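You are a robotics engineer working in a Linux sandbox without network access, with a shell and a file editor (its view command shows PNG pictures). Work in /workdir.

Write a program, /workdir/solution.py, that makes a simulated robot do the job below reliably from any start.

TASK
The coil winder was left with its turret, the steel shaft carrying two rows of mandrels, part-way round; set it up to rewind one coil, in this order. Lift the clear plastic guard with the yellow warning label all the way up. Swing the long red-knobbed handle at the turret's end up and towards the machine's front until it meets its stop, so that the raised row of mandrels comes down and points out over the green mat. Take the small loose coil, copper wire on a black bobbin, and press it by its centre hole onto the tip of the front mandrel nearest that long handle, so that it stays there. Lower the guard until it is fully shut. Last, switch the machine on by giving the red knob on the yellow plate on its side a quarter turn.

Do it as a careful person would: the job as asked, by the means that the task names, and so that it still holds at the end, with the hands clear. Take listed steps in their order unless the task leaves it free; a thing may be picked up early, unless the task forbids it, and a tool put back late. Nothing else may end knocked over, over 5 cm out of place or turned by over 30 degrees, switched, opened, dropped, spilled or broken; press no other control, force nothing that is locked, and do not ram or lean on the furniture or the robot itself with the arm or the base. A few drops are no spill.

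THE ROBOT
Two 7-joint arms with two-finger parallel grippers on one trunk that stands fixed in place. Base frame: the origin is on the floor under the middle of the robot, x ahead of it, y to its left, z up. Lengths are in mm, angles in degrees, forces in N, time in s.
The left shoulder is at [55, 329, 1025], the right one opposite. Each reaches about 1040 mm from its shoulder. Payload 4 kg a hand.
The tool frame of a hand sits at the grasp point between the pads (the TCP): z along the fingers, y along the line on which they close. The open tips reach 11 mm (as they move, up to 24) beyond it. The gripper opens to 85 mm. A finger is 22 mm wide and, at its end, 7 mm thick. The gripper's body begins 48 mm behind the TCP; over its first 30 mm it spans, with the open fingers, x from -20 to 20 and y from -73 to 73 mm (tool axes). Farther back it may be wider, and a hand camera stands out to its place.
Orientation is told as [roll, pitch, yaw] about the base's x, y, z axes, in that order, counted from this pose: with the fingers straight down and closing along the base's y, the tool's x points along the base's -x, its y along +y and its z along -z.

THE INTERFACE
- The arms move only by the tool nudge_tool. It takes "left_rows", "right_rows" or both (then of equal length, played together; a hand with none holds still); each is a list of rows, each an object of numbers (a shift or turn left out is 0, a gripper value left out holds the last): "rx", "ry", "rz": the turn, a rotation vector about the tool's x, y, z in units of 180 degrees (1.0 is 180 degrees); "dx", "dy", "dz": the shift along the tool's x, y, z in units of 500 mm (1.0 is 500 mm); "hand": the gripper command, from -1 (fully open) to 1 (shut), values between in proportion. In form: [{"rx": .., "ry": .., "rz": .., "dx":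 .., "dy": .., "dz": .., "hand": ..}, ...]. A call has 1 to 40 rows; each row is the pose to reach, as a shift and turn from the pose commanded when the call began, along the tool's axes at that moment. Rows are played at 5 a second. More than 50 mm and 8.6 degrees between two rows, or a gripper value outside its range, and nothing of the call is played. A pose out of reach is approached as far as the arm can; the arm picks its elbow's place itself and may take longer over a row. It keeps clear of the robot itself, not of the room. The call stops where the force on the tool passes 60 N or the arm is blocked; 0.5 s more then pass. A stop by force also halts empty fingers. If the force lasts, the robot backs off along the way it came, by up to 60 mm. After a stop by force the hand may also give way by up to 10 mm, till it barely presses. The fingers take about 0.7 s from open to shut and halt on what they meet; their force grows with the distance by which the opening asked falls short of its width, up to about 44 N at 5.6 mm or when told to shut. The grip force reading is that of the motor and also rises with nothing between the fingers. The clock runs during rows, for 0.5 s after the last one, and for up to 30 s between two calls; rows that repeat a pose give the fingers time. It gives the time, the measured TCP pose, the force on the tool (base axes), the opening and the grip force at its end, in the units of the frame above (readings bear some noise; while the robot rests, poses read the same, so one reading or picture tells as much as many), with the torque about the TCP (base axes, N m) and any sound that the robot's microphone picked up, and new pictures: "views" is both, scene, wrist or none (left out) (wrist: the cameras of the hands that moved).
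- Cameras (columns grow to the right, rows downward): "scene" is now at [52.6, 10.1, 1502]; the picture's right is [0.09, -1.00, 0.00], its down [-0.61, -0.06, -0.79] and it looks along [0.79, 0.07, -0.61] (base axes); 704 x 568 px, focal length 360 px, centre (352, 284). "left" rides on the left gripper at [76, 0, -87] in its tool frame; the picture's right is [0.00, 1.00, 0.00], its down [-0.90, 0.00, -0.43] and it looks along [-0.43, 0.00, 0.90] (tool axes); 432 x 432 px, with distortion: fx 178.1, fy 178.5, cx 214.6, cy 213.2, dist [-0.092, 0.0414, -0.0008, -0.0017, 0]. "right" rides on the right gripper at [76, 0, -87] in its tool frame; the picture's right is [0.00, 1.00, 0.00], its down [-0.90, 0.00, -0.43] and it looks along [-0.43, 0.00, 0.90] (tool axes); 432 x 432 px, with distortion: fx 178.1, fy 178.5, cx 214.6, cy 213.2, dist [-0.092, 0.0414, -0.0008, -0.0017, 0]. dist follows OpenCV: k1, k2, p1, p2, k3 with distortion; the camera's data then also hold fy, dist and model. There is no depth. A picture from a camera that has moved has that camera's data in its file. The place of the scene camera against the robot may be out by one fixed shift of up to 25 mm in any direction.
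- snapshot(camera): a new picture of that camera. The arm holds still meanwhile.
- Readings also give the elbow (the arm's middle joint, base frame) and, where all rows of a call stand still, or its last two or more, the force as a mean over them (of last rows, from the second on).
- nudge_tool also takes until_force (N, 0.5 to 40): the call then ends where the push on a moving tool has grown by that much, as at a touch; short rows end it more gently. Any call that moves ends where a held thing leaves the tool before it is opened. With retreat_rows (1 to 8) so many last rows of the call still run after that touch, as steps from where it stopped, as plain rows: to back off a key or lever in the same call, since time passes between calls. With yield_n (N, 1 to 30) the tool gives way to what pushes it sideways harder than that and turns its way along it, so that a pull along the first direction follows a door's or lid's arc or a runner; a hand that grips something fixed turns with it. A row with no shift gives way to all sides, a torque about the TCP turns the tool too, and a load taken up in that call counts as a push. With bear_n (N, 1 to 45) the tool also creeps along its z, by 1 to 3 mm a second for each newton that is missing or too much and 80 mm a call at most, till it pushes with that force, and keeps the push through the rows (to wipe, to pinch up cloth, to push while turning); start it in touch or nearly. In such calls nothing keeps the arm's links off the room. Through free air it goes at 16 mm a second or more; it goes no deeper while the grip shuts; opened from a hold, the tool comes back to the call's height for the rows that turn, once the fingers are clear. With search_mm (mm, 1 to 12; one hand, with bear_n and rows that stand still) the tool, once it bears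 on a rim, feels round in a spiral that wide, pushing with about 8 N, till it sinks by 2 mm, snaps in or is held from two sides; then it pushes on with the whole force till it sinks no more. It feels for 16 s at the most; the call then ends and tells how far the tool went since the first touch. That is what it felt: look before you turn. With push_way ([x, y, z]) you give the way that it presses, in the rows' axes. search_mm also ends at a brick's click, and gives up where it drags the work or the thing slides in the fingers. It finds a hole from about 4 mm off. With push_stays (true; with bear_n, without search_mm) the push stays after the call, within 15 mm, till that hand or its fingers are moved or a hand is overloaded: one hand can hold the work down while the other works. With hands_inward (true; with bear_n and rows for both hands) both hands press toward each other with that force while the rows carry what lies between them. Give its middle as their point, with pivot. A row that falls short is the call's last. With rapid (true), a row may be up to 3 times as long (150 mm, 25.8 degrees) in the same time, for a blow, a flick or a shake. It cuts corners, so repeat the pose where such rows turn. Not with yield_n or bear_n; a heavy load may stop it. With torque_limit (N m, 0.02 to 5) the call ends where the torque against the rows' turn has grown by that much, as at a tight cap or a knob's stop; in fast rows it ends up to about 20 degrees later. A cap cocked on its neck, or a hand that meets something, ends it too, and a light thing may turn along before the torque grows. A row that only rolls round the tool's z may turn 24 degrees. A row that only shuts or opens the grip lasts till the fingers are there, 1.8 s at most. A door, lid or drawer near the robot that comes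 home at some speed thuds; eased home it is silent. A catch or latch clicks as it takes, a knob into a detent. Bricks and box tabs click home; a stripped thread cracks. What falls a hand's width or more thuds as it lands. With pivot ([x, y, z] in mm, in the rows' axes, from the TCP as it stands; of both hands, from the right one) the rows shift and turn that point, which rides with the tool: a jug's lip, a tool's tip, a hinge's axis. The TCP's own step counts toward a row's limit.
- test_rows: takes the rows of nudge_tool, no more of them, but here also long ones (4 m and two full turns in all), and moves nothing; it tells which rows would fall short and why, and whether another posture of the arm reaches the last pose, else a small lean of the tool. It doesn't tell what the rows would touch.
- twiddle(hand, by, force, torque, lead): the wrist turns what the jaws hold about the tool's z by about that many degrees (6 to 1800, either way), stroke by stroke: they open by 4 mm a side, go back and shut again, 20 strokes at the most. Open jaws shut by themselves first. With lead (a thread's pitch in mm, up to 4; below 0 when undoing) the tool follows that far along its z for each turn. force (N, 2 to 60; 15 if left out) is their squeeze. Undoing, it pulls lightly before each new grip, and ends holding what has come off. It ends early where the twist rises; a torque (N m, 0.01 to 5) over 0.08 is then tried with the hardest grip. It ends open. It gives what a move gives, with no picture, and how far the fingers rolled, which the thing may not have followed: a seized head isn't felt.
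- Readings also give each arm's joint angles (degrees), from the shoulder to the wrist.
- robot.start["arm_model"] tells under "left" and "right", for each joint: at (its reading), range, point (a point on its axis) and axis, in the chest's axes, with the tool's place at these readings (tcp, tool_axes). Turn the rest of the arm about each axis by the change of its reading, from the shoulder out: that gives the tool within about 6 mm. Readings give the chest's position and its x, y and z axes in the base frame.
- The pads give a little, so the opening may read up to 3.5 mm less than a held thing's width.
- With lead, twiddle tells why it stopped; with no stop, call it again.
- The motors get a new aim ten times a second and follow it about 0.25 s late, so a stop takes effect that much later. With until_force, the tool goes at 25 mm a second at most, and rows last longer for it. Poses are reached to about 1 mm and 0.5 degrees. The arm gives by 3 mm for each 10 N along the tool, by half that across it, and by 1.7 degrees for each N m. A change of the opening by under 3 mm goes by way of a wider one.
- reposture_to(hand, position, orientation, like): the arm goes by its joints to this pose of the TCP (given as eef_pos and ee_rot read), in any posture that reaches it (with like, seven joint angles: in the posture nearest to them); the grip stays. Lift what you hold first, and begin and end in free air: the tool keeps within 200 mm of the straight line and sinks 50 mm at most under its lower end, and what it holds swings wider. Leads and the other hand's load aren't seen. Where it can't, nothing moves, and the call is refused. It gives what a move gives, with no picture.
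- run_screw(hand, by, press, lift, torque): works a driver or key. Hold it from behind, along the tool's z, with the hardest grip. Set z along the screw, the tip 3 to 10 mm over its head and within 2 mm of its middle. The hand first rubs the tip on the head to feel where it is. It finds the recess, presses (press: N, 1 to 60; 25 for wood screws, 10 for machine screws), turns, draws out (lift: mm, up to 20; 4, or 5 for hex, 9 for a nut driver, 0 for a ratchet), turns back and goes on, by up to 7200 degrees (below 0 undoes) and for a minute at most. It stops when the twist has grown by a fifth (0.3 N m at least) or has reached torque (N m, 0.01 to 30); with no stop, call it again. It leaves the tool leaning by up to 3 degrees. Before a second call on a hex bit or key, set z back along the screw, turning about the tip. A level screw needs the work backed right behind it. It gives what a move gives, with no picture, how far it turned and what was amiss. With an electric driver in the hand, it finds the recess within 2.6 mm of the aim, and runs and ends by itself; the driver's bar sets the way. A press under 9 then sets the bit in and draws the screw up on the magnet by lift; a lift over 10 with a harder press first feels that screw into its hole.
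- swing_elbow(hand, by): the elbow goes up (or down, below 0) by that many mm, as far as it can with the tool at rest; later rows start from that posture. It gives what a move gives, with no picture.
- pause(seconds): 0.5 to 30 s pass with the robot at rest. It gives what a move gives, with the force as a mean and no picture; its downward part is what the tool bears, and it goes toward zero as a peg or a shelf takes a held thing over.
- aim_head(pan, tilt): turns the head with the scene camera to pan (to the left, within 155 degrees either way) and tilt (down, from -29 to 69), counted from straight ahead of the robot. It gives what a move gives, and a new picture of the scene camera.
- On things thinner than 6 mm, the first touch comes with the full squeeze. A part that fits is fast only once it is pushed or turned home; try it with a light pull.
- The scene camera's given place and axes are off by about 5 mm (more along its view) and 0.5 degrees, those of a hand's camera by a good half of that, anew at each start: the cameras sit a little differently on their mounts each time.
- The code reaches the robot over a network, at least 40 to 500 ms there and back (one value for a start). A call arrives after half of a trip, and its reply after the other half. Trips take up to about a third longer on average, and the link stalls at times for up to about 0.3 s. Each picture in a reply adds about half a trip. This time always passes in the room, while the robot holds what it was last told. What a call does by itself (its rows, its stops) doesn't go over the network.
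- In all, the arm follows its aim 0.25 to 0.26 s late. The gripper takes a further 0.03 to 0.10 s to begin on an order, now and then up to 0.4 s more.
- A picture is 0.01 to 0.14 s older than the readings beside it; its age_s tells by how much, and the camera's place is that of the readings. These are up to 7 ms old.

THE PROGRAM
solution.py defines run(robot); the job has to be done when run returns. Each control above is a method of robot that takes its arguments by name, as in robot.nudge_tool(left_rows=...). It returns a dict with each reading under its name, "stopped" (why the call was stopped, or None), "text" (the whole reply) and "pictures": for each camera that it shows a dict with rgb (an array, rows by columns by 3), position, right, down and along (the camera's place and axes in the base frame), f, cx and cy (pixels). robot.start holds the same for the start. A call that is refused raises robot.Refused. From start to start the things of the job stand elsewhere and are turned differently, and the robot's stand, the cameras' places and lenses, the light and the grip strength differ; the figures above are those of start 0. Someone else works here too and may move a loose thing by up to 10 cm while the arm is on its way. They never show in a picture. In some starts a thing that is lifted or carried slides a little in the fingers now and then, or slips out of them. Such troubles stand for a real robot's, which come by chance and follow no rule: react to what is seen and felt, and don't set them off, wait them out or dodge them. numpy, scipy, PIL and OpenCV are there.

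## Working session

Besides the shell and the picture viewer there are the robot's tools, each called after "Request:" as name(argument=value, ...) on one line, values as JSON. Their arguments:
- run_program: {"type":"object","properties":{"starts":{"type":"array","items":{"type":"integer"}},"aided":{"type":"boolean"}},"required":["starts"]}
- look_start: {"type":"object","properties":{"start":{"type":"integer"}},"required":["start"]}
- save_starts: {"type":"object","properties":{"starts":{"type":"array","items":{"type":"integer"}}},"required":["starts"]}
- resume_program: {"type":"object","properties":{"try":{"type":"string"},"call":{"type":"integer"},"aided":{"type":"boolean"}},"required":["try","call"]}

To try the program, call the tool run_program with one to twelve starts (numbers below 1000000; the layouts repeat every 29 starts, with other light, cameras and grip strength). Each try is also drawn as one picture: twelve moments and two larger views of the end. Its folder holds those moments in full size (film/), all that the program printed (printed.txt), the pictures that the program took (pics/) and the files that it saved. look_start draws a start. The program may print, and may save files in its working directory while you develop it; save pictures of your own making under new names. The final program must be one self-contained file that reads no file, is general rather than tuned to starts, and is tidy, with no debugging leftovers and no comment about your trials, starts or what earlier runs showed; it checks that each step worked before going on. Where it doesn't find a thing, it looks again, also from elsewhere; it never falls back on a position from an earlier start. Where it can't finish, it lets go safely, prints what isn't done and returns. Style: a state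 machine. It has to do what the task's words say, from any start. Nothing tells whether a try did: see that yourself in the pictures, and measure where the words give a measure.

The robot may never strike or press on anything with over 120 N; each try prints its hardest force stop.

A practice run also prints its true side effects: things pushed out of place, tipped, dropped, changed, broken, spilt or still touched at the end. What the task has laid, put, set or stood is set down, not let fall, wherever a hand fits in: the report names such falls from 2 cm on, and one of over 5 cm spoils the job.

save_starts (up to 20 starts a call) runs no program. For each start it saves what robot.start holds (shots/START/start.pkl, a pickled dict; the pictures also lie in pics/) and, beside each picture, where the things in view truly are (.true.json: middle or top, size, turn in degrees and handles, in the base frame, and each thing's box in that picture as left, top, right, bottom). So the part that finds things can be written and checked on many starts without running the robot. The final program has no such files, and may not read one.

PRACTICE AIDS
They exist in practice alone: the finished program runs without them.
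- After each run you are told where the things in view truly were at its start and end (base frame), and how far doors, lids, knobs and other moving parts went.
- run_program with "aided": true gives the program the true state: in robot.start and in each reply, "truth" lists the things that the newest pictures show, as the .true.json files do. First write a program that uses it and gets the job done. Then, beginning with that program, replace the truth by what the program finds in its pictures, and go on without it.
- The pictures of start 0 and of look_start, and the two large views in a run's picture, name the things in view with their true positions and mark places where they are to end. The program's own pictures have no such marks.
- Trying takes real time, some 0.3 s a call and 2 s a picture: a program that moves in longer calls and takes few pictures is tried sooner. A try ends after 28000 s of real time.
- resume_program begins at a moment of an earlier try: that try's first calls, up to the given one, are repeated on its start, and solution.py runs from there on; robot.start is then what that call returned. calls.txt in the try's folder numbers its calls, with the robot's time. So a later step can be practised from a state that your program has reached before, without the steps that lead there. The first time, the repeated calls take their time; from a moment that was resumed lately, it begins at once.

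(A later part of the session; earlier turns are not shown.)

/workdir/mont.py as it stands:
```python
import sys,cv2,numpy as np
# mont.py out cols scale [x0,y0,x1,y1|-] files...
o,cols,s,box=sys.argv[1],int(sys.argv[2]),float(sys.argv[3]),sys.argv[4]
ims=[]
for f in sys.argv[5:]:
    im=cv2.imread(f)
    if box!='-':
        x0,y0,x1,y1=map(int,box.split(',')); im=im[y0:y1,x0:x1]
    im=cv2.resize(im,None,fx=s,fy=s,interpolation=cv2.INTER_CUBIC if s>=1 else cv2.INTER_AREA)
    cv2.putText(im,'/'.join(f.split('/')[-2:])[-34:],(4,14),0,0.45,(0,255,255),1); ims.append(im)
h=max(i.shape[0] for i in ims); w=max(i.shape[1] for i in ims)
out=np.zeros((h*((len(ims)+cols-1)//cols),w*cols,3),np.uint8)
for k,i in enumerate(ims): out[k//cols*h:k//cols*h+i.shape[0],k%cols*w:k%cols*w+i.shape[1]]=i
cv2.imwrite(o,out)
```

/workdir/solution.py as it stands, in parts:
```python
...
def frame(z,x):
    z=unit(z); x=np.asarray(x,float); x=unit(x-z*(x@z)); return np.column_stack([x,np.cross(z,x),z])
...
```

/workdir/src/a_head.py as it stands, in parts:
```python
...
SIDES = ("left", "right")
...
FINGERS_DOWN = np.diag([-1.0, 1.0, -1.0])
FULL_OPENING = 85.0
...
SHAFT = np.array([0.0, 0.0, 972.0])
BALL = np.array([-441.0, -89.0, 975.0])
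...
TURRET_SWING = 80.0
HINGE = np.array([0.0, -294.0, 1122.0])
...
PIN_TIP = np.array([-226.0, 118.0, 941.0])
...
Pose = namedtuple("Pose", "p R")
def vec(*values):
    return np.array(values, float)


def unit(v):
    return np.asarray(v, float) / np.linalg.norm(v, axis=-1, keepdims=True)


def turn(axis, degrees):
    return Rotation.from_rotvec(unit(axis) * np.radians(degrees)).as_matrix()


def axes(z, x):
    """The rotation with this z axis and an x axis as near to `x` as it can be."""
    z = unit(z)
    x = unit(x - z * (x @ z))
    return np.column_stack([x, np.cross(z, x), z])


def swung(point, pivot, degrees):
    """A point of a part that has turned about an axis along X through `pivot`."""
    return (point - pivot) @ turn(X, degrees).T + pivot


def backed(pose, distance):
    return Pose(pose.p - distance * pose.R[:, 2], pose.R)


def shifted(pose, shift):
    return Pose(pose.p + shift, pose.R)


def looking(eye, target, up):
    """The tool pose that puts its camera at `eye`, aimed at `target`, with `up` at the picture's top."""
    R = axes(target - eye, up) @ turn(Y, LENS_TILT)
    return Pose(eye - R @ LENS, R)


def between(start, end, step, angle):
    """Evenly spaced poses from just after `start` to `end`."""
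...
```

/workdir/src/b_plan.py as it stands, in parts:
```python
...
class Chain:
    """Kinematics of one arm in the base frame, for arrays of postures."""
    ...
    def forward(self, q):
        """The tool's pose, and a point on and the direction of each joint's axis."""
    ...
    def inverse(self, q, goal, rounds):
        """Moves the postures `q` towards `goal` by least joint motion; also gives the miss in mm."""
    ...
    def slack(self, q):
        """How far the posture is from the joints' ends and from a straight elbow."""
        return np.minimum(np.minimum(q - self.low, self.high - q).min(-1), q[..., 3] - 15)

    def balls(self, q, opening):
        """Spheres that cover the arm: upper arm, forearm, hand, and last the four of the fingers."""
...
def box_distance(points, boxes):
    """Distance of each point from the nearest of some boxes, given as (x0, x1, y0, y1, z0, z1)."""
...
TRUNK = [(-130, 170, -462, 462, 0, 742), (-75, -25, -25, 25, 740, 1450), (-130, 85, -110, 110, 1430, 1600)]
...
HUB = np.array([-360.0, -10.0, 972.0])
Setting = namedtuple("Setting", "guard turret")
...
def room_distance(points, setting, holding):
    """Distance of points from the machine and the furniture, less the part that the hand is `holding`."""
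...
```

```bash
cd /workdir; cat > src/c_rig.py <<'E'

class Trouble(Exception):
    """A step that did not go as planned."""


Move = namedtuple("Move", "side poses settings opening holding")
"""A stretch of work for one hand: its poses, the machine's setting at each, its opening, what it holds."""


class Rig:
    """The robot as seen from the machine's frame, with motions that keep clear of the room."""

    def __init__(self, robot):
        self.robot, self.state = robot, robot.start
        self.chains = {side: Chain(robot.start, side) for side in SIDES}
        self.frame = Pose(np.zeros(3), np.eye(3))
        self.setting = Setting(guard=0.0, turret=TURRET_SWING)
        self.random = np.random.default_rng(1)

    # Readings

    def call(self, control, **arguments):
        try:
            self.state = getattr(self.robot, control)(**arguments)
        except self.robot.Refused as refusal:
            raise Trouble(f"{control} was refused: {refusal}") from None
        return self.state

    def to_base(self, pose):
        return Pose(pose.p @ self.frame.R.T + self.frame.p, self.frame.R @ pose.R)

    def to_machine(self, pose):
        return Pose((pose.p - self.frame.p) @ self.frame.R, self.frame.R.T @ pose.R)

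    def base_pose(self, side):
        R = Rotation.from_euler("xyz", self.state[side + "_ee_rot"], degrees=True).as_matrix() @ FINGERS_DOWN
        return Pose(np.array(self.state[side + "_eef_pos"]), R)

    def pose(self, side):
        return self.to_machine(self.base_pose(side))

    def joints(self, side):
        return np.array(self.state[side + "_joint angles"], float)

    def force(self, side):
        return np.array(self.state[side + "_force"]) @ self.frame.R

    def torque(self, side):
        return np.array(self.state[side + "_wrist_torque"]) @ self.frame.R

    def opening(self, side):
        return self.state[side + "_width"]

    # Planning

    def clearance(self, side, q, setting, opening, holding=None, fingers=True):
        """For each posture, the gap to the room and the gap to the robot's own body."""
        other = SIDES[1 - SIDES.index(side)]
        centres, radii = self.chains[side].balls(q, opening)
        room = room_distance((centres - self.frame.p) @ self.frame.R, setting, holding) - radii
        posts = {s: (x - 42, x + 42, y - 42, y + 42, 740, 1060) for s in SIDES for x, y, _ in self.chains[s].points[:1]}
        far, far_radii = self.chains[other].balls(self.joints(other), self.opening(other))
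        body = [box_distance(centres, TRUNK + [posts[other]]) - radii,
                box_distance(centres[:, 8:], [posts[side]]) - radii[8:],
                (np.linalg.norm(centres[:, 13:, None] - centres[:, None, :6], axis=-1) - radii[:6]).min(-1) - radii[13:],
                (np.linalg.norm(centres[:, :, None] - far, axis=-1) - far_radii).min(-1) - radii]
        return room[:, :None if fingers else -4].min(-1), np.concatenate(body, -1).min(-1)

    def rate(self, move, seeds=None):
        """The best posture to begin a move in, and its merit: how many mm there are to spare all along."""
        chain, now = self.chains[move.side], self.joints(move.side)
        if seeds is None:
            seeds = np.vstack([now, 0.8 * self.random.uniform(chain.low, chain.high, (90, 7))])
        q, miss = chain.inverse(seeds, self.to_base(move.poses[0]), 22)
        first = q = q[miss < 0.5]
        merit, comfort = np.full((2, len(q)), np.inf)
        for pose, setting in zip(move.poses, move.settings):
            if not len(q):
                return -np.inf, None
            before, (q, miss) = q, chain.inverse(q, self.to_base(pose), 3)
            room, body = self.clearance(move.side, q, setting, move.opening, move.holding, fingers=False)
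            ease = np.minimum(np.minimum(body - 15, 3 * chain.slack(q)), 2 * (40 - np.abs(q - before).max(-1)))
            merit, comfort = np.minimum(merit, np.minimum(room, ease)), np.minimum(comfort, ease)
            keep = (miss < 1) & (merit > -10)
            first, q, merit, comfort = first[keep], q[keep], merit[keep], comfort[keep]
        if not len(q):
            return -np.inf, None
        best = np.argmax(np.minimum(merit, 40) + 0.2 * np.minimum(comfort, 75) - 0.02 * np.abs(first - now).max(-1))
        return merit[best], first[best]

    def choose(self, moves, enough):
        """The first of the moves that has `enough` to spare, or else the best; with the posture to begin in."""
        best = (0.0, None, None)
        for move in moves:
            merit, q = self.rate(move)
            if merit > best[0]:
                best = (merit, move, q)
            if merit >= enough:
                break
        if best[1] is None:
            raise Trouble("the arms find no room for it")
        return best[1:]

    def route(self, side, goal, margin):
        """Postures to go through, by straight lines in joint space, from the present one to `goal`."""
        chain, start, opening = self.chains[side], self.joints(side), self.opening(side)

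        def gap(q):
            room, body = self.clearance(side, q, self.setting, opening)
            return np.minimum(room, body)

        ends = np.array([start, goal])
        end_gaps = gap(ends)

        def free(a, b):
            q = np.linspace(a, b, int(np.abs(b - a).max() / 2) + 2)
            away = np.abs(q[:, None] - ends).max(-1)
            need = np.minimum(margin, (end_gaps - 3 + 0.7 * away).min(-1))
            return all(np.all(gap(q[part]) >= need[part]) for part in (np.s_[::6], np.s_[:]))

        trees = [[[start]], [[goal]]]
        new = [goal]
        for attempt in range(2500):
            grown, other = trees[attempt % 2], trees[1 - attempt % 2]
            if attempt:
                spread = self.random.choice([15, 40, 100])
                aim = np.clip(start + self.random.random() * (goal - start) + self.random.normal(0, spread, 7),
                              chain.low + 4, chain.high - 4)
                branch = min(grown, key=lambda b: np.abs(b[-1] - aim).sum())
                aim = branch[-1] + (aim - branch[-1]) * min(1, self.random.uniform(8, 70) / np.abs(aim - branch[-1]).max())
                if not free(branch[-1], aim):
                    continue
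                grown.append(branch + [aim])
            new = grown[-1]
            near = min(other, key=lambda b: np.abs(b[-1] - new[-1]).sum())
            if free(new[-1], near[-1]):
                way = (new + near[::-1])[::1 if attempt % 2 == 0 else -1]
                break
        else:
            raise Trouble("the arm finds no way there")
        route, at = [], 0
        while at < len(way) - 1:
            at = next(k for k in range(len(way) - 1, at, -1) if k == at + 1 or free(way[at], way[k]))
            route.append(way[at])
        return route

    # Motions

    def travel(self, side, goal, margin=30.0):
        """Takes the arm through free air to a posture."""
        at = self.joints(side)
        for corner in self.route(side, goal, margin):
            for q in np.linspace(at, corner, int(np.abs(corner - at).max() / 45) + 2)[1:]:
                tool = self.chains[side].forward(q)[0]
                with warnings.catch_warnings():
                    warnings.simplefilter("ignore")
                    angles = Rotation.from_matrix(tool.R @ FINGERS_DOWN).as_euler("xyz", degrees=True)
                self.call("reposture_to", hand=side, position=tool.p.tolist(), orientation=angles.tolist(), like=q.tolist())
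                if self.state["stopped"]:
                    raise Trouble(f"the arm was stopped on its way: {self.state['stopped']}")
            at = corner

    def follow(self, side, poses, step=20.0, angle=5.0, rest=1, **options):
        """Moves the tool through poses on straight lines; tells why it was stopped, if it was."""
        path = []
        for pose in poses:
            path += between(path[-1] if path else self.pose(side), pose, step, angle)
        path += path[-1:] * rest
        for first in range(0, len(path), 40):
            now, rows = self.pose(side), []
            for pose in path[first:first + 40]:
                shift = (pose.p - now.p) @ now.R / 500
                twist = Rotation.from_matrix(now.R.T @ pose.R).as_rotvec() / np.pi
                rows.append(dict(zip(("dx", "dy", "dz", "rx", "ry", "rz"), [*shift.tolist(), *twist.tolist()])))
            if self.call("nudge_tool", **{side + "_rows": rows}, **options)["stopped"]:
                break
        return self.state["stopped"]

    def glide(self, side, *poses, **options):
        """Like `follow`, where nothing should be met."""
        stopped = self.follow(side, poses, **options)
        if stopped:
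            raise Trouble(f"the hand met something: {stopped}")

    def grip(self, side, opening):
        """Sets the fingers and tells the opening that they reach."""
        self.call("nudge_tool", **{side + "_rows": [{"hand": 1 - 2 * opening / FULL_OPENING}] * 2})
        return self.opening(side)

    def park(self, side):
        """Folds an idle arm out to its own side."""
        shoulder, sign = self.chains[side].points[1], 1 if side == "left" else -1
        moves = []
        for bearing in (95, 120, 145, 70, 45):
            out = turn(Z, sign * bearing) @ X
            pose = self.to_machine(Pose(shoulder + 300 * out + 170 * Z, axes(-Z, -out)))
            moves.append(Move(side, [pose], [self.setting], FULL_OPENING, None))
        if min(np.linalg.norm(move.poses[0].p - self.pose(side).p) for move in moves) > 20:
            self.travel(side, self.choose(moves, enough=70)[1])

E
cat > dev/dbg.py <<'E'

import pickle, time
np.set_printoptions(precision=1,suppress=True,linewidth=200)
def truth(g):
    return {t['name']:t for t in g.state.get('truth') or []}
def show(g,h,tag=''):
    P=g.pose(h)
    print(f"[{g.state['time']}] {tag} {h[0]} p",P.p,'z',np.round(P.R[:,2],2).tolist(),'F',g.force(h),'T',np.round(g.torque(h),2).tolist(),'w',g.opening(h),g.state[h+'_gripper_force'],'q',g.joints(h).round().tolist(),g.state['stopped'] or '',[l for l in g.state['text'].split('\n') if not l.startswith(('left_','right_','chest','head','time','left joints','right joints'))])
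def snap(g,cam,tag):
    r=g.robot.snapshot(camera=cam); p=r['pictures'][cam]
    d=dict(p); d['truth']=r.get('truth')
    if cam!='scene': d['tool']=tuple(g.base_pose(cam)); d['width']=g.opening(cam)
    pickle.dump(d,open(f'p_{tag}.pkl','wb')); cv2.imwrite(f'p_{tag}.png',p['rgb'][...,::-1])
    T={t['name']:t for t in r.get('truth') or []}
    print('  snap',tag,{k[:12]:v['now'] for k,v in T.items() if 'now' in v and 'fly' not in k and 'tape' not in k},[( (np.array(v['centre'])-g.frame.p)@g.frame.R,v['yaw'],v['tilt']) for k,v in T.items() if 'reject' in k],[(np.array(v['top'])-g.frame.p)@g.frame.R for k,v in T.items() if 'mandrel' in k])
    return T
def true_frame(g):
    t=truth(g)['turret handle']; a=unit(t['axis'])
    return Pose(np.array(t['pivot'])*[1,1,0],np.column_stack([a,np.cross(Z,a),Z]))
E
cat > dev/e4.py <<'E'
def run(robot):
    g=Rig(robot); g.frame=true_frame(g)
    oc=g.call
    def call(name,**k):
        r=oc(name,**k)
        if name=='reposture_to': print('   rep',r['time'],np.abs(g.joints(k['hand'])-k['like']).max().round(1))
        return r
    g.call=call
    h='right'; al=38
    R0=axes(vec(np.cos(np.radians(al)),0,-np.sin(np.radians(al))),-Z)
    at=lambda t:backed(Pose(swung(vec(-137,-174,1124),HINGE,t),turn(X,t)@R0),8)
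    ts=np.linspace(0,100,16)
    mv=Move(h,[backed(at(0),50)]+[at(t) for t in ts]+[backed(at(100),50)],[Setting(t,80) for t in [0,*ts,100]],26,'bow')
    g.grip(h,28)
    m,q=g.rate(mv); print(m,q); g.travel(h,q); show(g,h,'pre'); snap(g,h,'gpre')
    g.glide(h,at(0),step=10); show(g,h,'at'); snap(g,h,'gat')
    g.grip(h,0); show(g,h,'grip'); snap(g,h,'ggrip')
    for a,b in ((0,10),(10,30),(30,60),(60,90),(90,97),(97,100),(100,102)):
        g.follow(h,[at(t) for t in np.linspace(a,b,4)[1:]],angle=3); show(g,h,b); snap(g,'scene' if b in (60,102) else h,f'g{b}')
    g.grip(h,28); show(g,h,'rel')
    g.glide(h,backed(g.pose(h),50),step=10); show(g,h,'back'); snap(g,h,'gback')
    g.setting=Setting(100,80)
    g.park(h); show(g,h,'park'); snap(g,'scene','open')
    h='left'
    rod=unit(swung(HUB-BALL,0*X,-40))
    moves=[]
    for zdir in ((1,-.3,-1),(1,-1,-1),(1,0,-.5),(.3,0,-1)):
        y=unit(np.cross(unit(zdir),rod)); x=np.cross(y,unit(zdir)); x*=np.sign(x[2])
        R=axes(vec(*zdir),x); ts=np.linspace(80,0,11)
        P=[backed(Pose(swung(BALL,SHAFT,t-80),R),5) for t in ts]
        moves.append(Move(h,[backed(P[0],60)]+P+[backed(P[-1],60)],[Setting(100,t) for t in [80,*ts,0]],55,'ball'))
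        print(zdir,g.rate(moves[-1]))
    mv,q=g.choose(moves,20); g.grip(h,55); g.travel(h,q); show(g,h,'pre'); snap(g,h,'bpre')
    g.glide(h,mv.poses[1],step=10); g.grip(h,0); show(g,h,'grip'); snap(g,h,'bgrip')
    R=mv.poses[1].R
    at=lambda t:backed(Pose(swung(BALL,SHAFT,t-80),R),5)
    for a,b in ((80,70),(70,40),(40,15),(15,5),(5,0),(0,-3)):
        g.follow(h,[at(t) for t in np.linspace(a,b,5)[1:]],step=6); show(g,h,b); snap(g,h,f'b{b}')
    g.grip(h,55); show(g,h,'rel'); g.glide(h,backed(g.pose(h),60)); g.setting=Setting(100,0); snap(g,h,'bback')
    for i,(eye,up) in enumerate((((-240,235,945),X),((-330,190,960),Z),((-230,190,1030),X))):
        P=looking(vec(*eye),PIN_TIP,up) 
        if i==0: P=backed(Pose(PIN_TIP+[0,25,0],axes(vec(1,-1,0),X)),15)
        try:
            mv,q=g.choose([Move(h,[P],[g.setting],55,None)],20); g.travel(h,q); show(g,h,'view'); snap(g,h,f'm{i}')
        except Trouble as e: print(e)
    snap(g,'scene','end')
E
cat src/a_head.py src/b_plan.py src/c_rig.py dev/dbg.py dev/e4.py > solution.py
```

```text
(no output)
```

Request:
run_program(starts=[0], aided=true)

```text
start 0: the program ran to its end; ended at 158 s after 79 calls; force stops 0; side effects: turret is still touched; picture: runs/007_start0/film.png
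truly, at the start (base frame, mm): clear winder guard middle [920.0, -141.0, 1077.0], turned to -0.0 degrees (shut 0.0, open 100.0); turret handle middle [908.0, 32.0, 972.0], turned to 80.0 degrees (shut 0.0, open 180.0); loosely wound reject coil middle [624.0, 438.0, 719.0], turned 118.0 degrees; sixth side A mandrel top [674.0, 85.0, 1083.0], turned -180.0 degrees; main switch middle [562.0, -275.0, 945.0], turned to 0.0 degrees (shut 0.0, open 90.0); sixth winding flyer middle [674.0, -144.0, 1007.0], turned to 0.0 degrees (shut 0.0, open 360.0)
truly, at the end (base frame, mm): clear winder guard middle [920.0, -236.0, 1247.0], turned to 100.0 degrees (shut 0.0, open 100.0); turret handle middle [908.0, 33.0, 973.0], turned to -0.0 degrees (shut 0.0, open 180.0); loosely wound reject coil middle [624.0, 438.0, 719.0], turned 118.0 degrees; sixth side A mandrel top [674.0, 152.0, 941.0], turned -180.0 degrees; main switch middle [562.0, -275.0, 945.0], turned to 0.0 degrees (shut 0.0, open 90.0); empty bobbin middle [670.0, 103.0, 812.0], turned -86.0 degrees; empty bobbin middle [695.0, 100.0, 809.0], turned 0.0 degrees; empty bobbin middle [653.0, 75.0, 812.0], turned 91.0 degrees; empty bobbin middle [678.0, 71.0, 812.0], turned 177.0 degrees; empty bobbin middle [722.0, 106.0, 812.0], turned 179.0 degrees; empty bobbin middle [729.0, 69.0, 829.0], turned 170.0 degrees; empty bobbin middle [703.0, 71.0, 812.0], turned -88.0 degrees; empty bobbin middle [725.0, 80.0, 812.0], turned -71.0 degrees; empty bobbin middle [648.0, 42.0, 812.0], turned 49.0 degrees; empty bobbin middle [746.0, 100.0, 812.0], turned -101.0 degrees; empty bobbin middle [690.0, 44.0, 812.0], turned -19.0 degrees
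truly, parts that move: clear winder guard turns from 0 (shut) to 100 (open) degrees: -0 at the start, -0 to 100 on the way, 100 at the end; turret handle turns from 0 (shut) to 180 (open) degrees: 80 at the start, -0 to 80.4 on the way, -0 at the end; main switch turns from 0 (shut) to 90 (open) degrees: 0 at the start, 0 to 0 on the way, 0 at the end; sixth winding flyer turns from 0 (shut) to 360 (open) degrees: 0 at the start, 0 to 0 on the way, 0 at the end; fifth winding flyer turns from 0 (shut) to 360 (open) degrees: 0 at the start, 0 to 0 on the way, 0 at the end; fourth winding flyer turns from 0 (shut) to 360 (open) degrees: 0 at the start, 0 to 0 on the way, 0 at the end; third winding flyer turns from 0 (shut) to 360 (open) degrees: 0 at the start, 0 to 0 on the way, 0 at the end; second winding flyer turns from 0 (shut) to 360 (open) degrees: 0 at the start, 0 to 0 on the way, 0 at the end
handl': 15.6, 'main switch': 0.0} [(array([-276.,  404.,  719.]), 118.0, 0)] [array([-226.,  122.,  974.])]
[100.0] 5 l p [-445.8  -21.6 1062.8] z [0.69, -0.21, -0.69] F [ -3.4  -5.  -11.2] T [-0.4, 0.09, 0.28] w 34.4 44.2 q [-6.0, 20.0, -75.0, 115.0, -103.0, -51.0, -2.0]  []
  snap b5 {'clear winder': 100.0, 'turret handl': 7.1, 'main switch': 0.0} [(array([-276.,  404.,  719.]), 118.0, 0)] [array([-226.,  121.,  956.])]
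[102.5] 0 l p [-445.9  -10.5 1065.1] z [0.69, -0.21, -0.69] F [ -6.6  -2.9 -11.8] T [-0.57, 0.0, 0.47] w 34.4 43.4 q [-9.0, 18.0, -76.0, 116.0, -105.0, -50.0, -1.0]  ['heard: click']
  snap b0 {'clear winder': 100.0, 'turret handl': 0.5, 'main switch': 0.0} [(array([-276.,  404.,  719.]), 118.0, 0)] [array([-226.,  118.,  942.])]
[104.9] -3 l p [-445.8   -9.4 1065.4] z [0.69, -0.21, -0.7] F [-8.7 -7.  -9.7] T [-0.52, -0.28, 0.36] w 34.4 43.5 q [-10.0, 18.0, -77.0, 115.0, -106.0, -50.0, 1.0]  []
  snap b-3 {'clear winder': 100.0, 'turret handl': -0.0, 'main switch': 0.0} [(array([-276.,  404.,  719.]), 118.0, 0)] [array([-226.,  118.,  941.])]
[107.8] rel l p [-445.9   -9.2 1065.9] z [0.68, -0.21, -0.7] F [-0.1  1.6  0. ] T [0.0, 0.0, -0.01] w 55.0 0.0 q [-10.0, 18.0, -77.0, 115.0, -106.0, -50.0, 3.0]  []
  snap bback {'clear winder': 100.0, 'turret handl': 0.0, 'main switch': 0.0} [(array([-276.,  404.,  719.]), 118.0, 0)] [array([-226.,  118.,  941.])]
   rep 112.8 1.5
   rep 115.5 1.6
   rep 118.3 4.6
   rep 121.6 4.7
   rep 124.3 2.5
   rep 127.5 2.3
   rep 129.8 1.5
[129.8] view l p [-236.9  153.7  940.8] z [0.71, -0.71, 0.0] F [ 0.3  0.3 -0.1] T [-0.02, -0.04, -0.01] w 55.0 0.1 q [-40.0, 69.0, -42.0, 115.0, -117.0, 54.0, 104.0]  []
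  snap m0 {'clear winder': 100.0, 'turret handl': 0.0, 'main switch': 0.0} [(array([-276.,  404.,  719.]), 118.0, 0)] [array([-226.,  118.,  941.])]
   rep 133.1 4.5
   rep 136.4 6.2
   rep 139.6 6.5
   rep 142.8 4.0
   rep 146.6 1.4
reposture_to was refused: it found no way there; nothing moved
   rep 150.8 2.1
   rep 153.8 0.5
   rep 156.7 1.7
[156.7] view l p [-256.1  122.2  953. ] z [0.48, -0.56, -0.67] F [-3.3  7.6 16.7] T [-0.56, -0.26, 0.01] w 56.5 6.4 q [-34.0, 44.0, -55.0, 104.0, 1.0, 12.0, -11.0]  []
  snap m2 {'clear winder': 100.0, 'turret handl': -0.0, 'main switch': 0.0} [(array([-276.,  404.,  719.]), 118.0, 0)] [array([-226.,  118.,  941.])]
  snap end {'clear winder': 100.0, 'turret handl': -0.0, 'main switch': 0.0} [(array([-276.,  404.,  719.]), 118.0, 0)] [array([-226.,  118.,  941.])]
```

```bash
cd /workdir; d=runs/007_start0; cut -c1-230 $d/printed.txt | head -75; python3 mont.py v/a.png 3 1.2 - $d/p_gpre.png $d/p_ggrip.png $d/p_g100.png $d/p_gback.png $d/p_bpre.png $d/p_bgrip.png $d/p_bback.png $d/p_m0.png $d/p_m2.png;  python3 mont.py v/b.png 2 1 - $d/p_g60.png $d/p_g102.png $d/p_open.png $d/p_end.png
```

```text
7.073417663574219 [ 10.6  22.2 -20.8  81.3  49.7  38.3 124.1]
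   rep 4.2 3.0
   rep 6.6 1.2
   rep 9.0 0.6
[9.0] pre r p [-182.  -174.4 1160. ] z [0.79, 0.0, -0.62] F [ 0.1 -0.1 -0.7] T [-0.06, 0.0, -0.01] w 28.7 0.0 q [10.0, 22.0, -21.0, 81.0, 50.0, 38.0, 124.0]  []
  snap gpre {'clear winder': -0.0, 'turret handl': 80.0, 'main switch': 0.0} [(array([-276.,  404.,  719.]), 118.0, 0)] [array([-226.,   51., 1083.])]
[11.7] at r p [-142.3 -172.3 1129.8] z [0.79, 0.0, -0.62] F [ 0.  -0.4 -0.6] T [0.03, 0.03, 0.0] w 28.7 0.1 q [11.0, 28.0, -20.0, 78.0, 52.0, 36.0, 123.0]  []
  snap gat {'clear winder': -0.0, 'turret handl': 80.0, 'main switch': 0.0} [(array([-276.,  404.,  719.]), 118.0, 0)] [array([-226.,   51., 1083.])]
[13.9] grip r p [-142.4 -173.9 1129.2] z [0.79, -0.0, -0.62] F [-0.1 -2.7  0.3] T [0.07, 0.01, 0.24] w 10.1 44.1 q [11.0, 28.0, -20.0, 78.0, 52.0, 36.0, 123.0]  []
  snap ggrip {'clear winder': -0.0, 'turret handl': 80.0, 'main switch': 0.0} [(array([-276.,  404.,  719.]), 118.0, 0)] [array([-226.,   51., 1083.])]
[16.8] 10 r p [-142.2 -175.6 1130. ] z [0.77, 0.11, -0.62] F [  8.7   3.  -17.6] T [-0.12, -0.03, 0.27] w 10.1 43.6 q [3.0, 28.0, -25.0, 79.0, 44.0, 30.0, 126.0]  []
  snap g10 {'clear winder': 0.0, 'turret handl': 80.0, 'main switch': 0.0} [(array([-276.,  404.,  719.]), 118.0, 0)] [array([-226.,   51., 1083.])]
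[20.2] 30 r p [-142.4 -191.2 1183.3] z [0.78, 0.32, -0.54] F [ 14.    7.8 -24.4] T [0.07, -0.03, 0.24] w 10.1 43.9 q [-18.0, 27.0, -43.0, 80.0, 24.0, 23.0, 136.0]  []
  snap g30 {'clear winder': 26.7, 'turret handl': 80.0, 'main switch': 0.0} [(array([-276.,  404.,  719.]), 118.0, 0)] [array([-226.,   51., 1083.])]
[24.2] 60 r p [-142.8 -240.9 1230.1] z [0.79, 0.53, -0.31] F [ 23.4   8.8 -27.9] T [-0.07, 0.19, 0.28] w 10.1 44.0 q [-45.0, 39.0, -72.0, 84.0, 10.0, 13.0, 143.0]  []
  snap g60 {'clear winder': 59.7, 'turret handl': 80.0, 'main switch': 0.0} [(array([-276.,  404.,  719.]), 118.0, 0)] [array([-226.,   51., 1083.])]
[28.3] 90 r p [-142.9 -295.3 1241.9] z [0.79, 0.61, -0.01] F [ 24.9  14.2 -28.7] T [-0.31, 0.16, -0.2] w 10.1 44.1 q [-55.0, 62.0, -92.0, 90.0, 8.0, 3.0, 144.0]  []
  snap g90 {'clear winder': 86.2, 'turret handl': 80.0, 'main switch': 0.0} [(array([-276.,  404.,  719.]), 118.0, 0)] [array([-226.,   51., 1083.])]
[30.6] 97 r p [-142.7 -310.9 1240.6] z [0.79, 0.61, 0.08] F [ 26.7  17.9 -28.2] T [-0.15, 0.13, -0.21] w 10.1 43.9 q [-56.0, 69.0, -96.0, 92.0, 9.0, 0.0, 144.0]  []
  snap g97 {'clear winder': 93.7, 'turret handl': 80.0, 'main switch': 0.0} [(array([-276.,  404.,  719.]), 118.0, 0)] [array([-226.,   51., 1083.])]
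[32.8] 100 r p [-142.8 -319.9 1239.2] z [0.79, 0.61, 0.11] F [ 26.6  19.9 -26.1] T [-0.13, 0.11, -0.12] w 10.1 43.2 q [-57.0, 71.0, -97.0, 92.0, 9.0, -0.0, 144.0]  []
  snap g100 {'clear winder': 98.1, 'turret handl': 80.0, 'main switch': 0.0} [(array([-276.,  404.,  719.]), 118.0, 0)] [array([-226.,   51., 1083.])]
[35.0] 102 r p [-143.  -324.  1238.3] z [0.79, 0.61, 0.13] F [ 29.2  20.8 -26.1] T [-0.1, 0.13, -0.03] w 10.1 43.4 q [-57.0, 73.0, -98.0, 93.0, 10.0, -1.0, 144.0]  []
  snap g102 {'clear winder': 100.0, 'turret handl': 80.0, 'main switch': 0.0} [(array([-276.,  404.,  719.]), 118.0, 0)] [array([-226.,   51., 1083.])]
[38.4] rel r p [-143.  -324.  1238.3] z [0.79, 0.61, 0.13] F [-0.1 -0.6 -0.3] T [0.01, 0.0, -0.01] w 27.5 0.0 q [-56.0, 73.0, -98.0, 92.0, 10.0, -1.0, 143.0]  []
[40.5] back r p [-194.3 -370.9 1249.5] z [0.79, 0.59, 0.15] F [ 0.4 -0.1 -0.3] T [0.0, -0.01, 0.02] w 27.5 0.1 q [-66.0, 74.0, -102.0, 99.0, 11.0, 1.0, 142.0]  []
  snap gback {'clear winder': 100.0, 'turret handl': 80.0, 'main switch': 0.0} [(array([-276.,  404.,  719.]), 118.0, 0)] [array([-226.,   51., 1083.])]
   rep 44.1 7.8
   rep 46.8 4.8
   rep 49.8 8.1
   rep 53.4 0.9
   rep 56.5 0.2
   rep 59.6 0.5
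   rep 62.9 1.8
   rep 66.0 0.4
   rep 69.0 4.2
[69.0] park r p [-732.4 -645.1 1194.8] z [0.0, 0.0, -1.0] F [ 0.6  0.2 -0.1] T [-0.01, 0.03, -0.01] w 27.5 0.0 q [20.0, 15.0, 114.0, 82.0, -14.0, 104.0, -158.0]  []
  snap open {'clear winder': 100.0, 'turret handl': 80.0, 'main switch': 0.0} [(array([-276.,  404.,  719.]), 118.0, 0)] [array([-226.,   51., 1083.])]
(1, -0.3, -1) (np.float64(52.47433320837402), array([  41.9,   15.5,  -28.6,  115.8, -106.5,  -43.5,  -12.4]))
(1, -1, -1) (np.float64(23.40551493325779), array([157. , -40.2,  85.6, 136.3, 117.4,  48.3, -31.8]))
(1, 0, -0.5) (np.float64(63.256958884086174), array([ 44.3,  41.6, -54.5, 113.1,  93.5,  95.1, -61.4]))
(0.3, 0, -1) (np.float64(65.45741684856176), array([  17.3,   41.2,  -70.1,   77. ,   55. ,   85.5, -128.2]))
   rep 74.8 2.3
   rep 77.7 1.9
   rep 80.9 3.1
   rep 83.9 4.1
[83.9] pre l p [-485.7  -75.8 1019.5] z [0.69, -0.21, -0.69] F [-0.6  0.2  1.1] T [0.01, 0.0, -0.01] w 55.0 0.1 q [17.0, 27.0, -66.0, 115.0, -96.0, -62.0, -17.0]  []
  snap bpre {'clear winder': 100.0, 'turret handl': 80.0, 'main switch': 0.0} [(array([-276.,  404.,  719.]), 118.0, 0)] [array([-226.,   51., 1083.])]
[88.4] grip l p [-444.   -87.7  978.2] z [0.69, -0.21, -0.69] F [1.1 0.  0.1] T [0.19, 0.09, -0.17] w 34.4 44.2 q [18.0, 35.0, -61.0, 114.0, -87.0, -61.0, -20.0]  []
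  snap bgrip {'clear winder': 100.0, 'turret handl': 80.4, 'main switch': 0.0} [(array([-276.,  404.,  719.]), 118.0, 0)] [array([-226.,   50., 1084.])]
[90.8] 70 l p [-444.3  -85.5  992. ] z [0.69, -0.21, -0.69] F [ -2.6   0.3 -10.5] T [-0.52, 0.03, 0.45] w 34.4 43.5 q [17.0, 33.0, -62.0, 113.0, -89.0, -60.0, -20.0]  []
  snap b70 {'clear winder': 100.0, 'turret handl': 71.3, 'main switch': 0.0} [(array([-276.,  404.,  719.]), 118.0, 0)] [array([-226.,   67., 1074.])]
[94.3] 40 l p [-445.2  -66.8 1036.6] z [0.69, -0.21, -0.69] F [ -1.    0.7 -11.8] T [-0.48, -0.03, 0.33] w 34.4 44.0 q [10.0, 27.0, -67.0, 112.0, -97.0, -59.0, -9.0]  []
  snap b40 {'clear winder': 100.0, 'turret handl': 38.3, 'main switch': 0.0} [(array([-276.,  404.,  719.]), 118.0, 0)] [array([-226.,  112., 1021.])]
[97.6] 15 l p [-445.6  -35.  1058.1] z [0.69, -0.21, -0.69] F [ -1.8  -3.9 -15.4] T [-0.58, -0.04, 0.44] w 34.4 44.1 q [-0.0, 22.0, -73.0, 114.0, -102.0, -54.0, -4.0]  []
  snap b15 {'clear winder': 100.0, 'turret handl': 15.6, 'main switch': 0.0} [(array([-276.,  404.,  719.]), 118.0, 0)] [array([-226.,  122.,  974.])]
[100.0] 5 l p [-445.8  -21.6 1062.8] z [0.69, -0.21, -0.69] F [ -3.4  -5.  -11.2] T [-0.4, 0.09, 0.28] w 34.4 44.2 q [-6.0, 20.0, -75.0, 115.0, -103.0, -51.0, -2.0]  []
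  snap b5 {'clear winder': 100.0, 'turret handl': 7.1, 'main switch': 0.0} [(array([-276.,  404.,  719.]), 118.0, 0)] [array([-226.,  121.,  956.])]
[102.5] 0 l p [-445.9  -10.5 1065.1] z [0.69, -0.21, -0.69] F [ -6.6  -2.9 -11.8] T [-0.57, 0.0, 0.47] w 34.4 43.4 q [-9.0, 18.0, -76.0, 116.0, -105.0, -50.0, -1.0]  ['heard: click']
  snap b0 {'clear winder': 100.0, 'turret handl': 0.5, 'main switch': 0.0} [(array([-276.,  404.,  719.]), 118.0, 0)] [array([-226.,  118.,  942.])]
[104.9] -3 l p [-445.8   -9.4 1065.4] z [0.69, -0.21, -0.7] F [-8.7 -7.  -9.7] T [-0.52, -0.28, 0.36] w 34.4 43.5 q [-10.0, 18.0, -77.0, 115.0, -106.0, -50.0, 1.0]  []
  snap b-3 {'clear winder': 100.0, 'turret handl': -0.0, 'main switch': 0.0} [(array([-276.,  404.,  719.]), 118.0, 0)] [array([-226.,  118.,  941.])]
[107.8] rel l p [-445.9   -9.2 1065.9] z [0.68, -0.21, -0.7] F [-0.1  1.6  0. ] T [0.0, 0.0, -0.01] w 55.0 0.0 q [-10.0, 18.0, -77.0, 115.0, -106.0, -50.0, 3.0]  []
  snap bback {'clear winder': 100.0, 'turret handl': 0.0, 'main switch': 0.0} [(array([-276.,  404.,  719.]), 118.0, 0)] [array([-226.,  118.,  941.])]
   rep 112.8 1.5
   rep 115.5 1.6
   rep 118.3 4.6
   rep 121.6 4.7
   rep 124.3 2.5
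   rep 127.5 2.3
   rep 129.8 1.5
[129.8] view l p [-236.9  153.7  940.8] z [0.71, -0.71, 0.0] F [ 0.3  0.3 -0.1] T [-0.02, -0.04, -0.01] w 55.0 0.1 q [-40.0, 69.0, -42.0, 115.0, -117.0, 54.0, 104.0]  []
  snap m0 {'clear winder': 100.0, 'turret handl': 0.0, 'main switch': 0.0} [(array([-276.,  404.,  719.]), 118.0, 0)] [array([-226.,  118.,  941.])]
   rep 133.1 4.5
   rep 136.4 6.2
```

View /workdir/v/a.png

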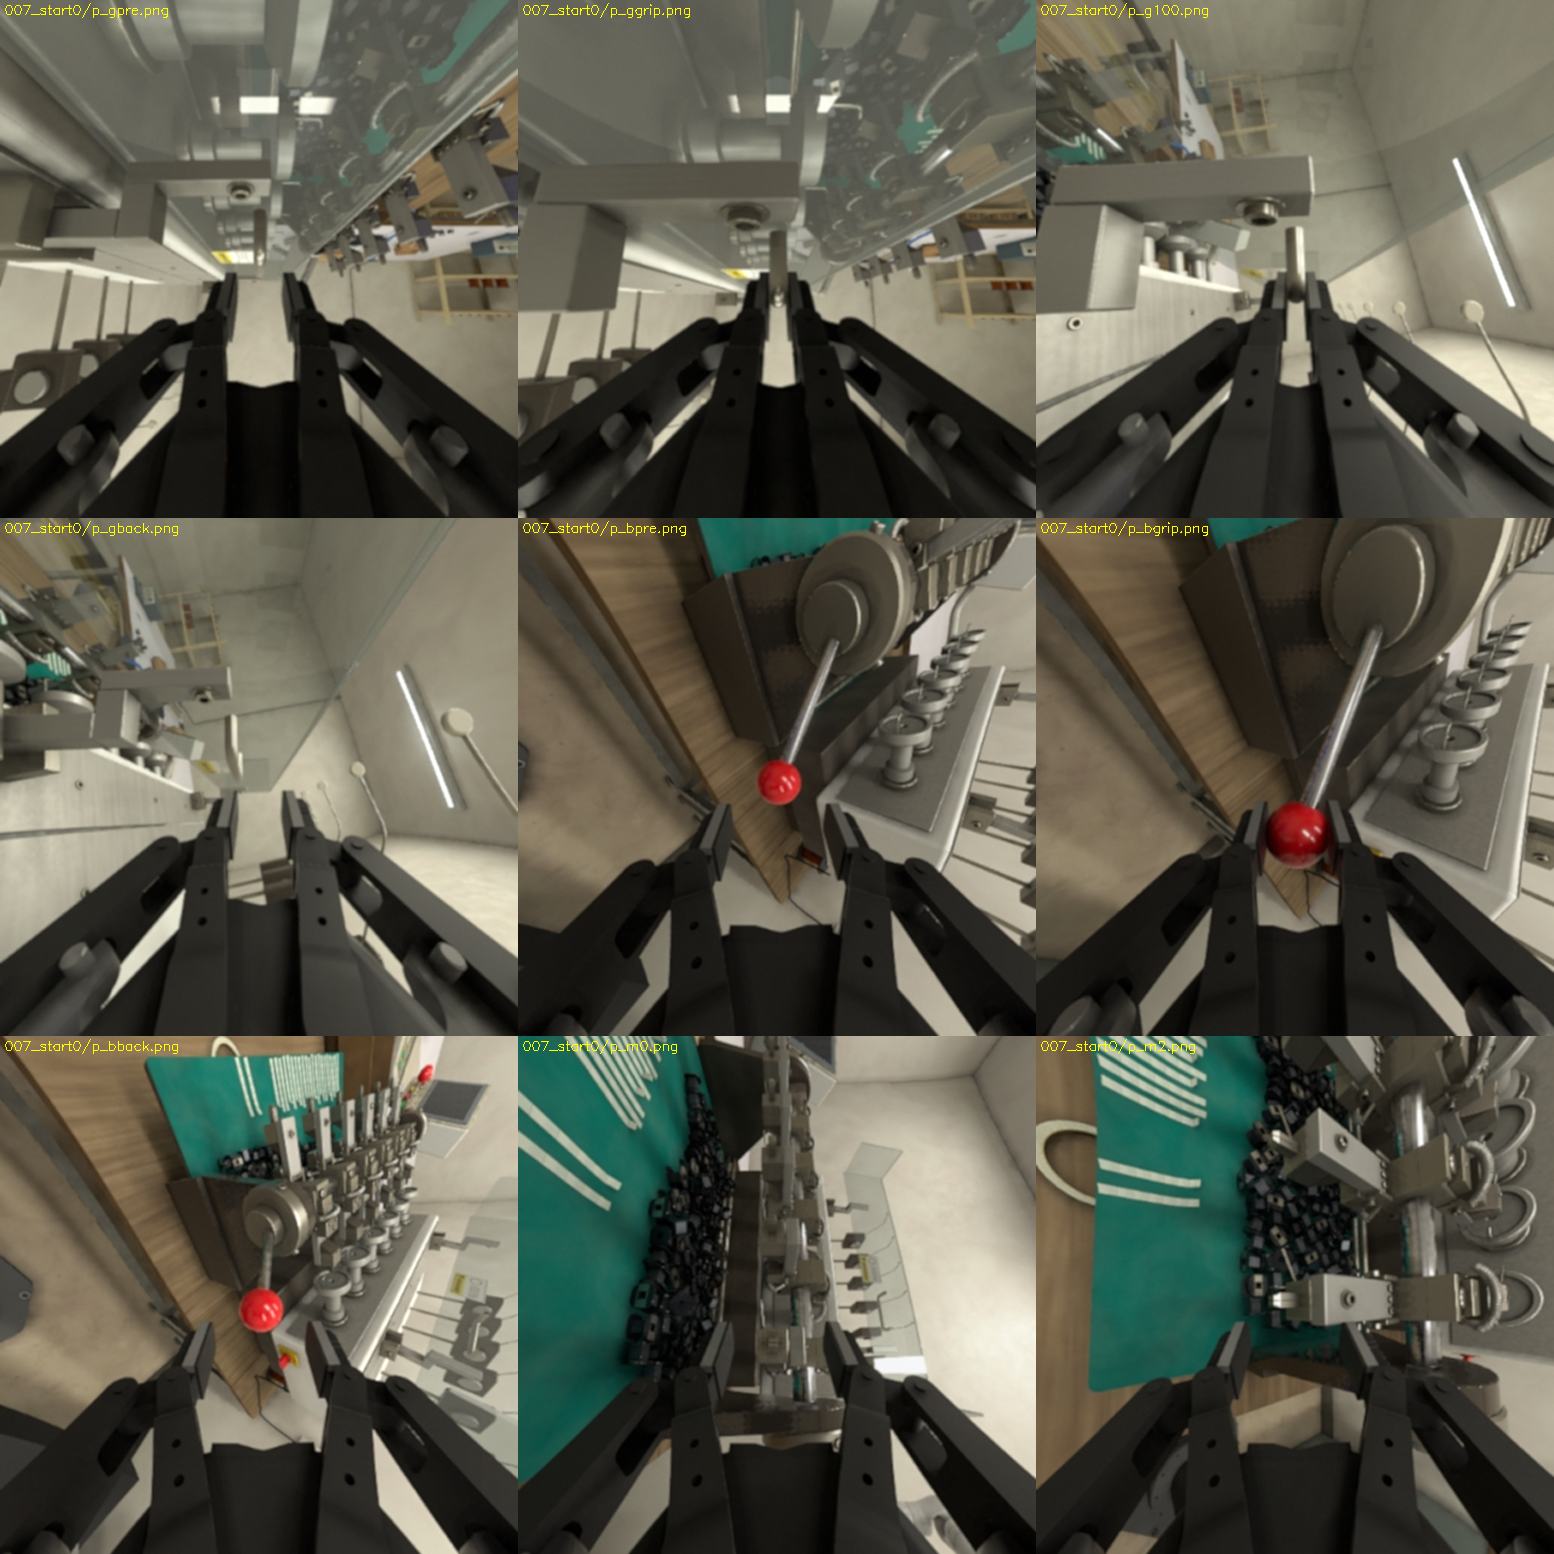

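View /workdir/v/b.png

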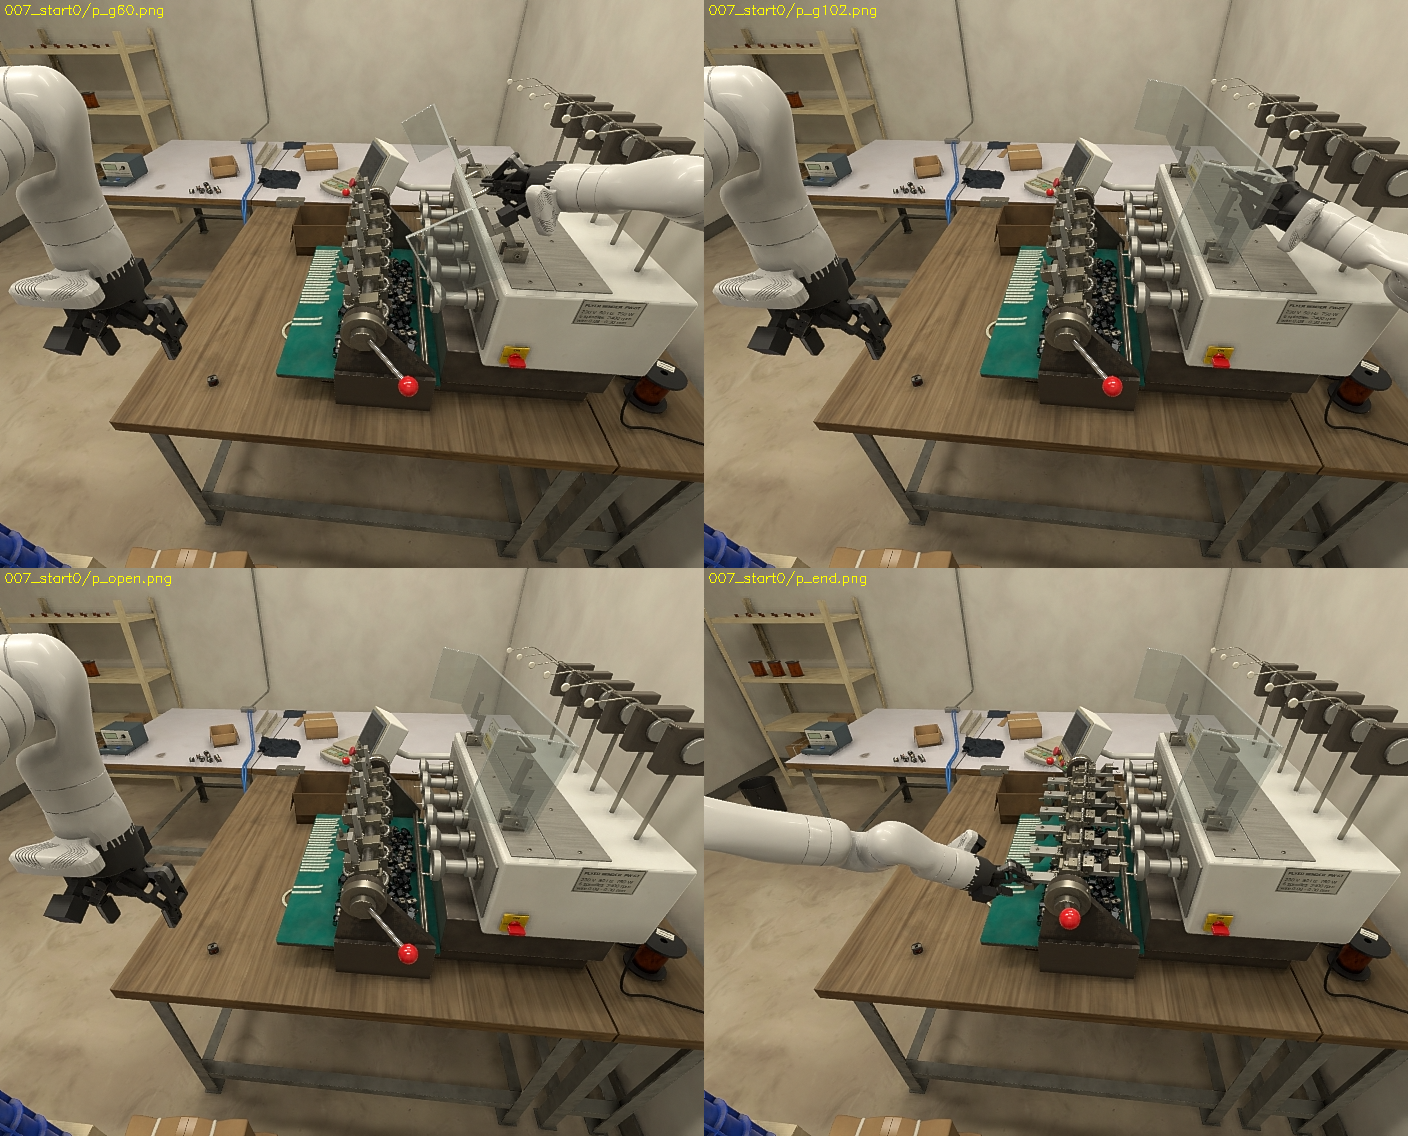

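```bash
cd /workdir; d=runs/007_start0; python3 mont.py v/a.png 2 7 165,180,265,290 $d/p_m0.png $d/p_m2.png; cat > dev/e5.py <<'E'
def run(robot):
    g=Rig(robot); g.frame=Pose(vec(900,34,0),np.eye(3)); g.setting=Setting(100,0)
    h='left'
    T=snap(g,'scene','s')
    c=vec(-276,404,719); yaw=118
    tilt=45
    def grasp(sign):
        y=turn(Z,yaw)@X*sign; out=np.cross(y,Z)
        z=-np.cos(np.radians(tilt))*Z+np.sin(np.radians(tilt))*out
        return axes(z,Z)
    moves=[]
    for s in (1,-1):
        R=grasp(s); low=(np.array([[11,0,22],[-11,0,22]])@R.T)[:,2].min()
        tip=c+[0,0,0]; P=Pose(c-R[:,2]*15,R); P=shifted(P,Z*(711.5-(P.p[2]+low)))
        moves.append(Move(h,[shifted(P,Z*60),P],[g.setting]*2,45,None)); print(P.p,g.rate(moves[-1]))
    mv,q=g.choose(moves,15); g.grip(h,45); g.travel(h,q); show(g,h,'pre'); snap(g,h,'cpre')
    P=mv.poses[1]
    g.glide(h,shifted(P,Z*15),step=10); snap(g,h,'c15')
    g.glide(h,P,step=5); show(g,h,'at'); snap(g,h,'cat')
    g.grip(h,0); show(g,h,'grip'); T=snap(g,h,'cgrip')
    g.glide(h,shifted(P,Z*80),step=10); show(g,h,'up'); T=snap(g,h,'cup')
    H=g.pose(h); cc=np.array(T['loosely wound reject coil']['centre'])-g.frame.p; inh=H.R.T@(cc-H.p); print('inhand',inh)
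    R=axes(vec(1,-1,0),Y)
    at=lambda d:Pose(PIN_TIP+Y*(9.5+d)-R@inh,R)
    mv,q=g.choose([Move(h,[at(50),at(0),at(-19)],[g.setting]*3,25,None)],10); g.travel(h,q); show(g,h,'pre'); snap(g,h,'ipre')
    g.glide(h,at(10),step=8); g.glide(h,at(10)); show(g,h,'near'); snap(g,h,'inear')
    for d in (2,-2,-6,-10,-14,-18,-21,-24):
        g.follow(h,[at(d)],step=2); show(g,h,d); snap(g,h,f'i{d}')
    g.grip(h,45); show(g,h,'rel'); snap(g,h,'irel')
    g.glide(h,shifted(g.pose(h),Y*60),step=10); show(g,h,'back'); snap(g,h,'iback')
    snap(g,'scene','end')
E
cat src/a_head.py src/b_plan.py src/c_rig.py dev/dbg.py dev/e5.py > solution.py; sed -n 50,66p $d/calls.txt
```

```text
50 97.6 s nudge_tool
51 97.9 s snapshot
52 100.0 s nudge_tool
53 100.4 s snapshot
54 102.5 s nudge_tool
55 102.8 s snapshot
56 104.9 s nudge_tool
57 105.2 s snapshot
58 107.8 s nudge_tool
59 109.5 s nudge_tool
60 109.9 s snapshot
61 112.8 s reposture_to
62 115.5 s reposture_to
63 118.3 s reposture_to
64 121.6 s reposture_to
65 124.3 s reposture_to
66 127.5 s reposture_to
```

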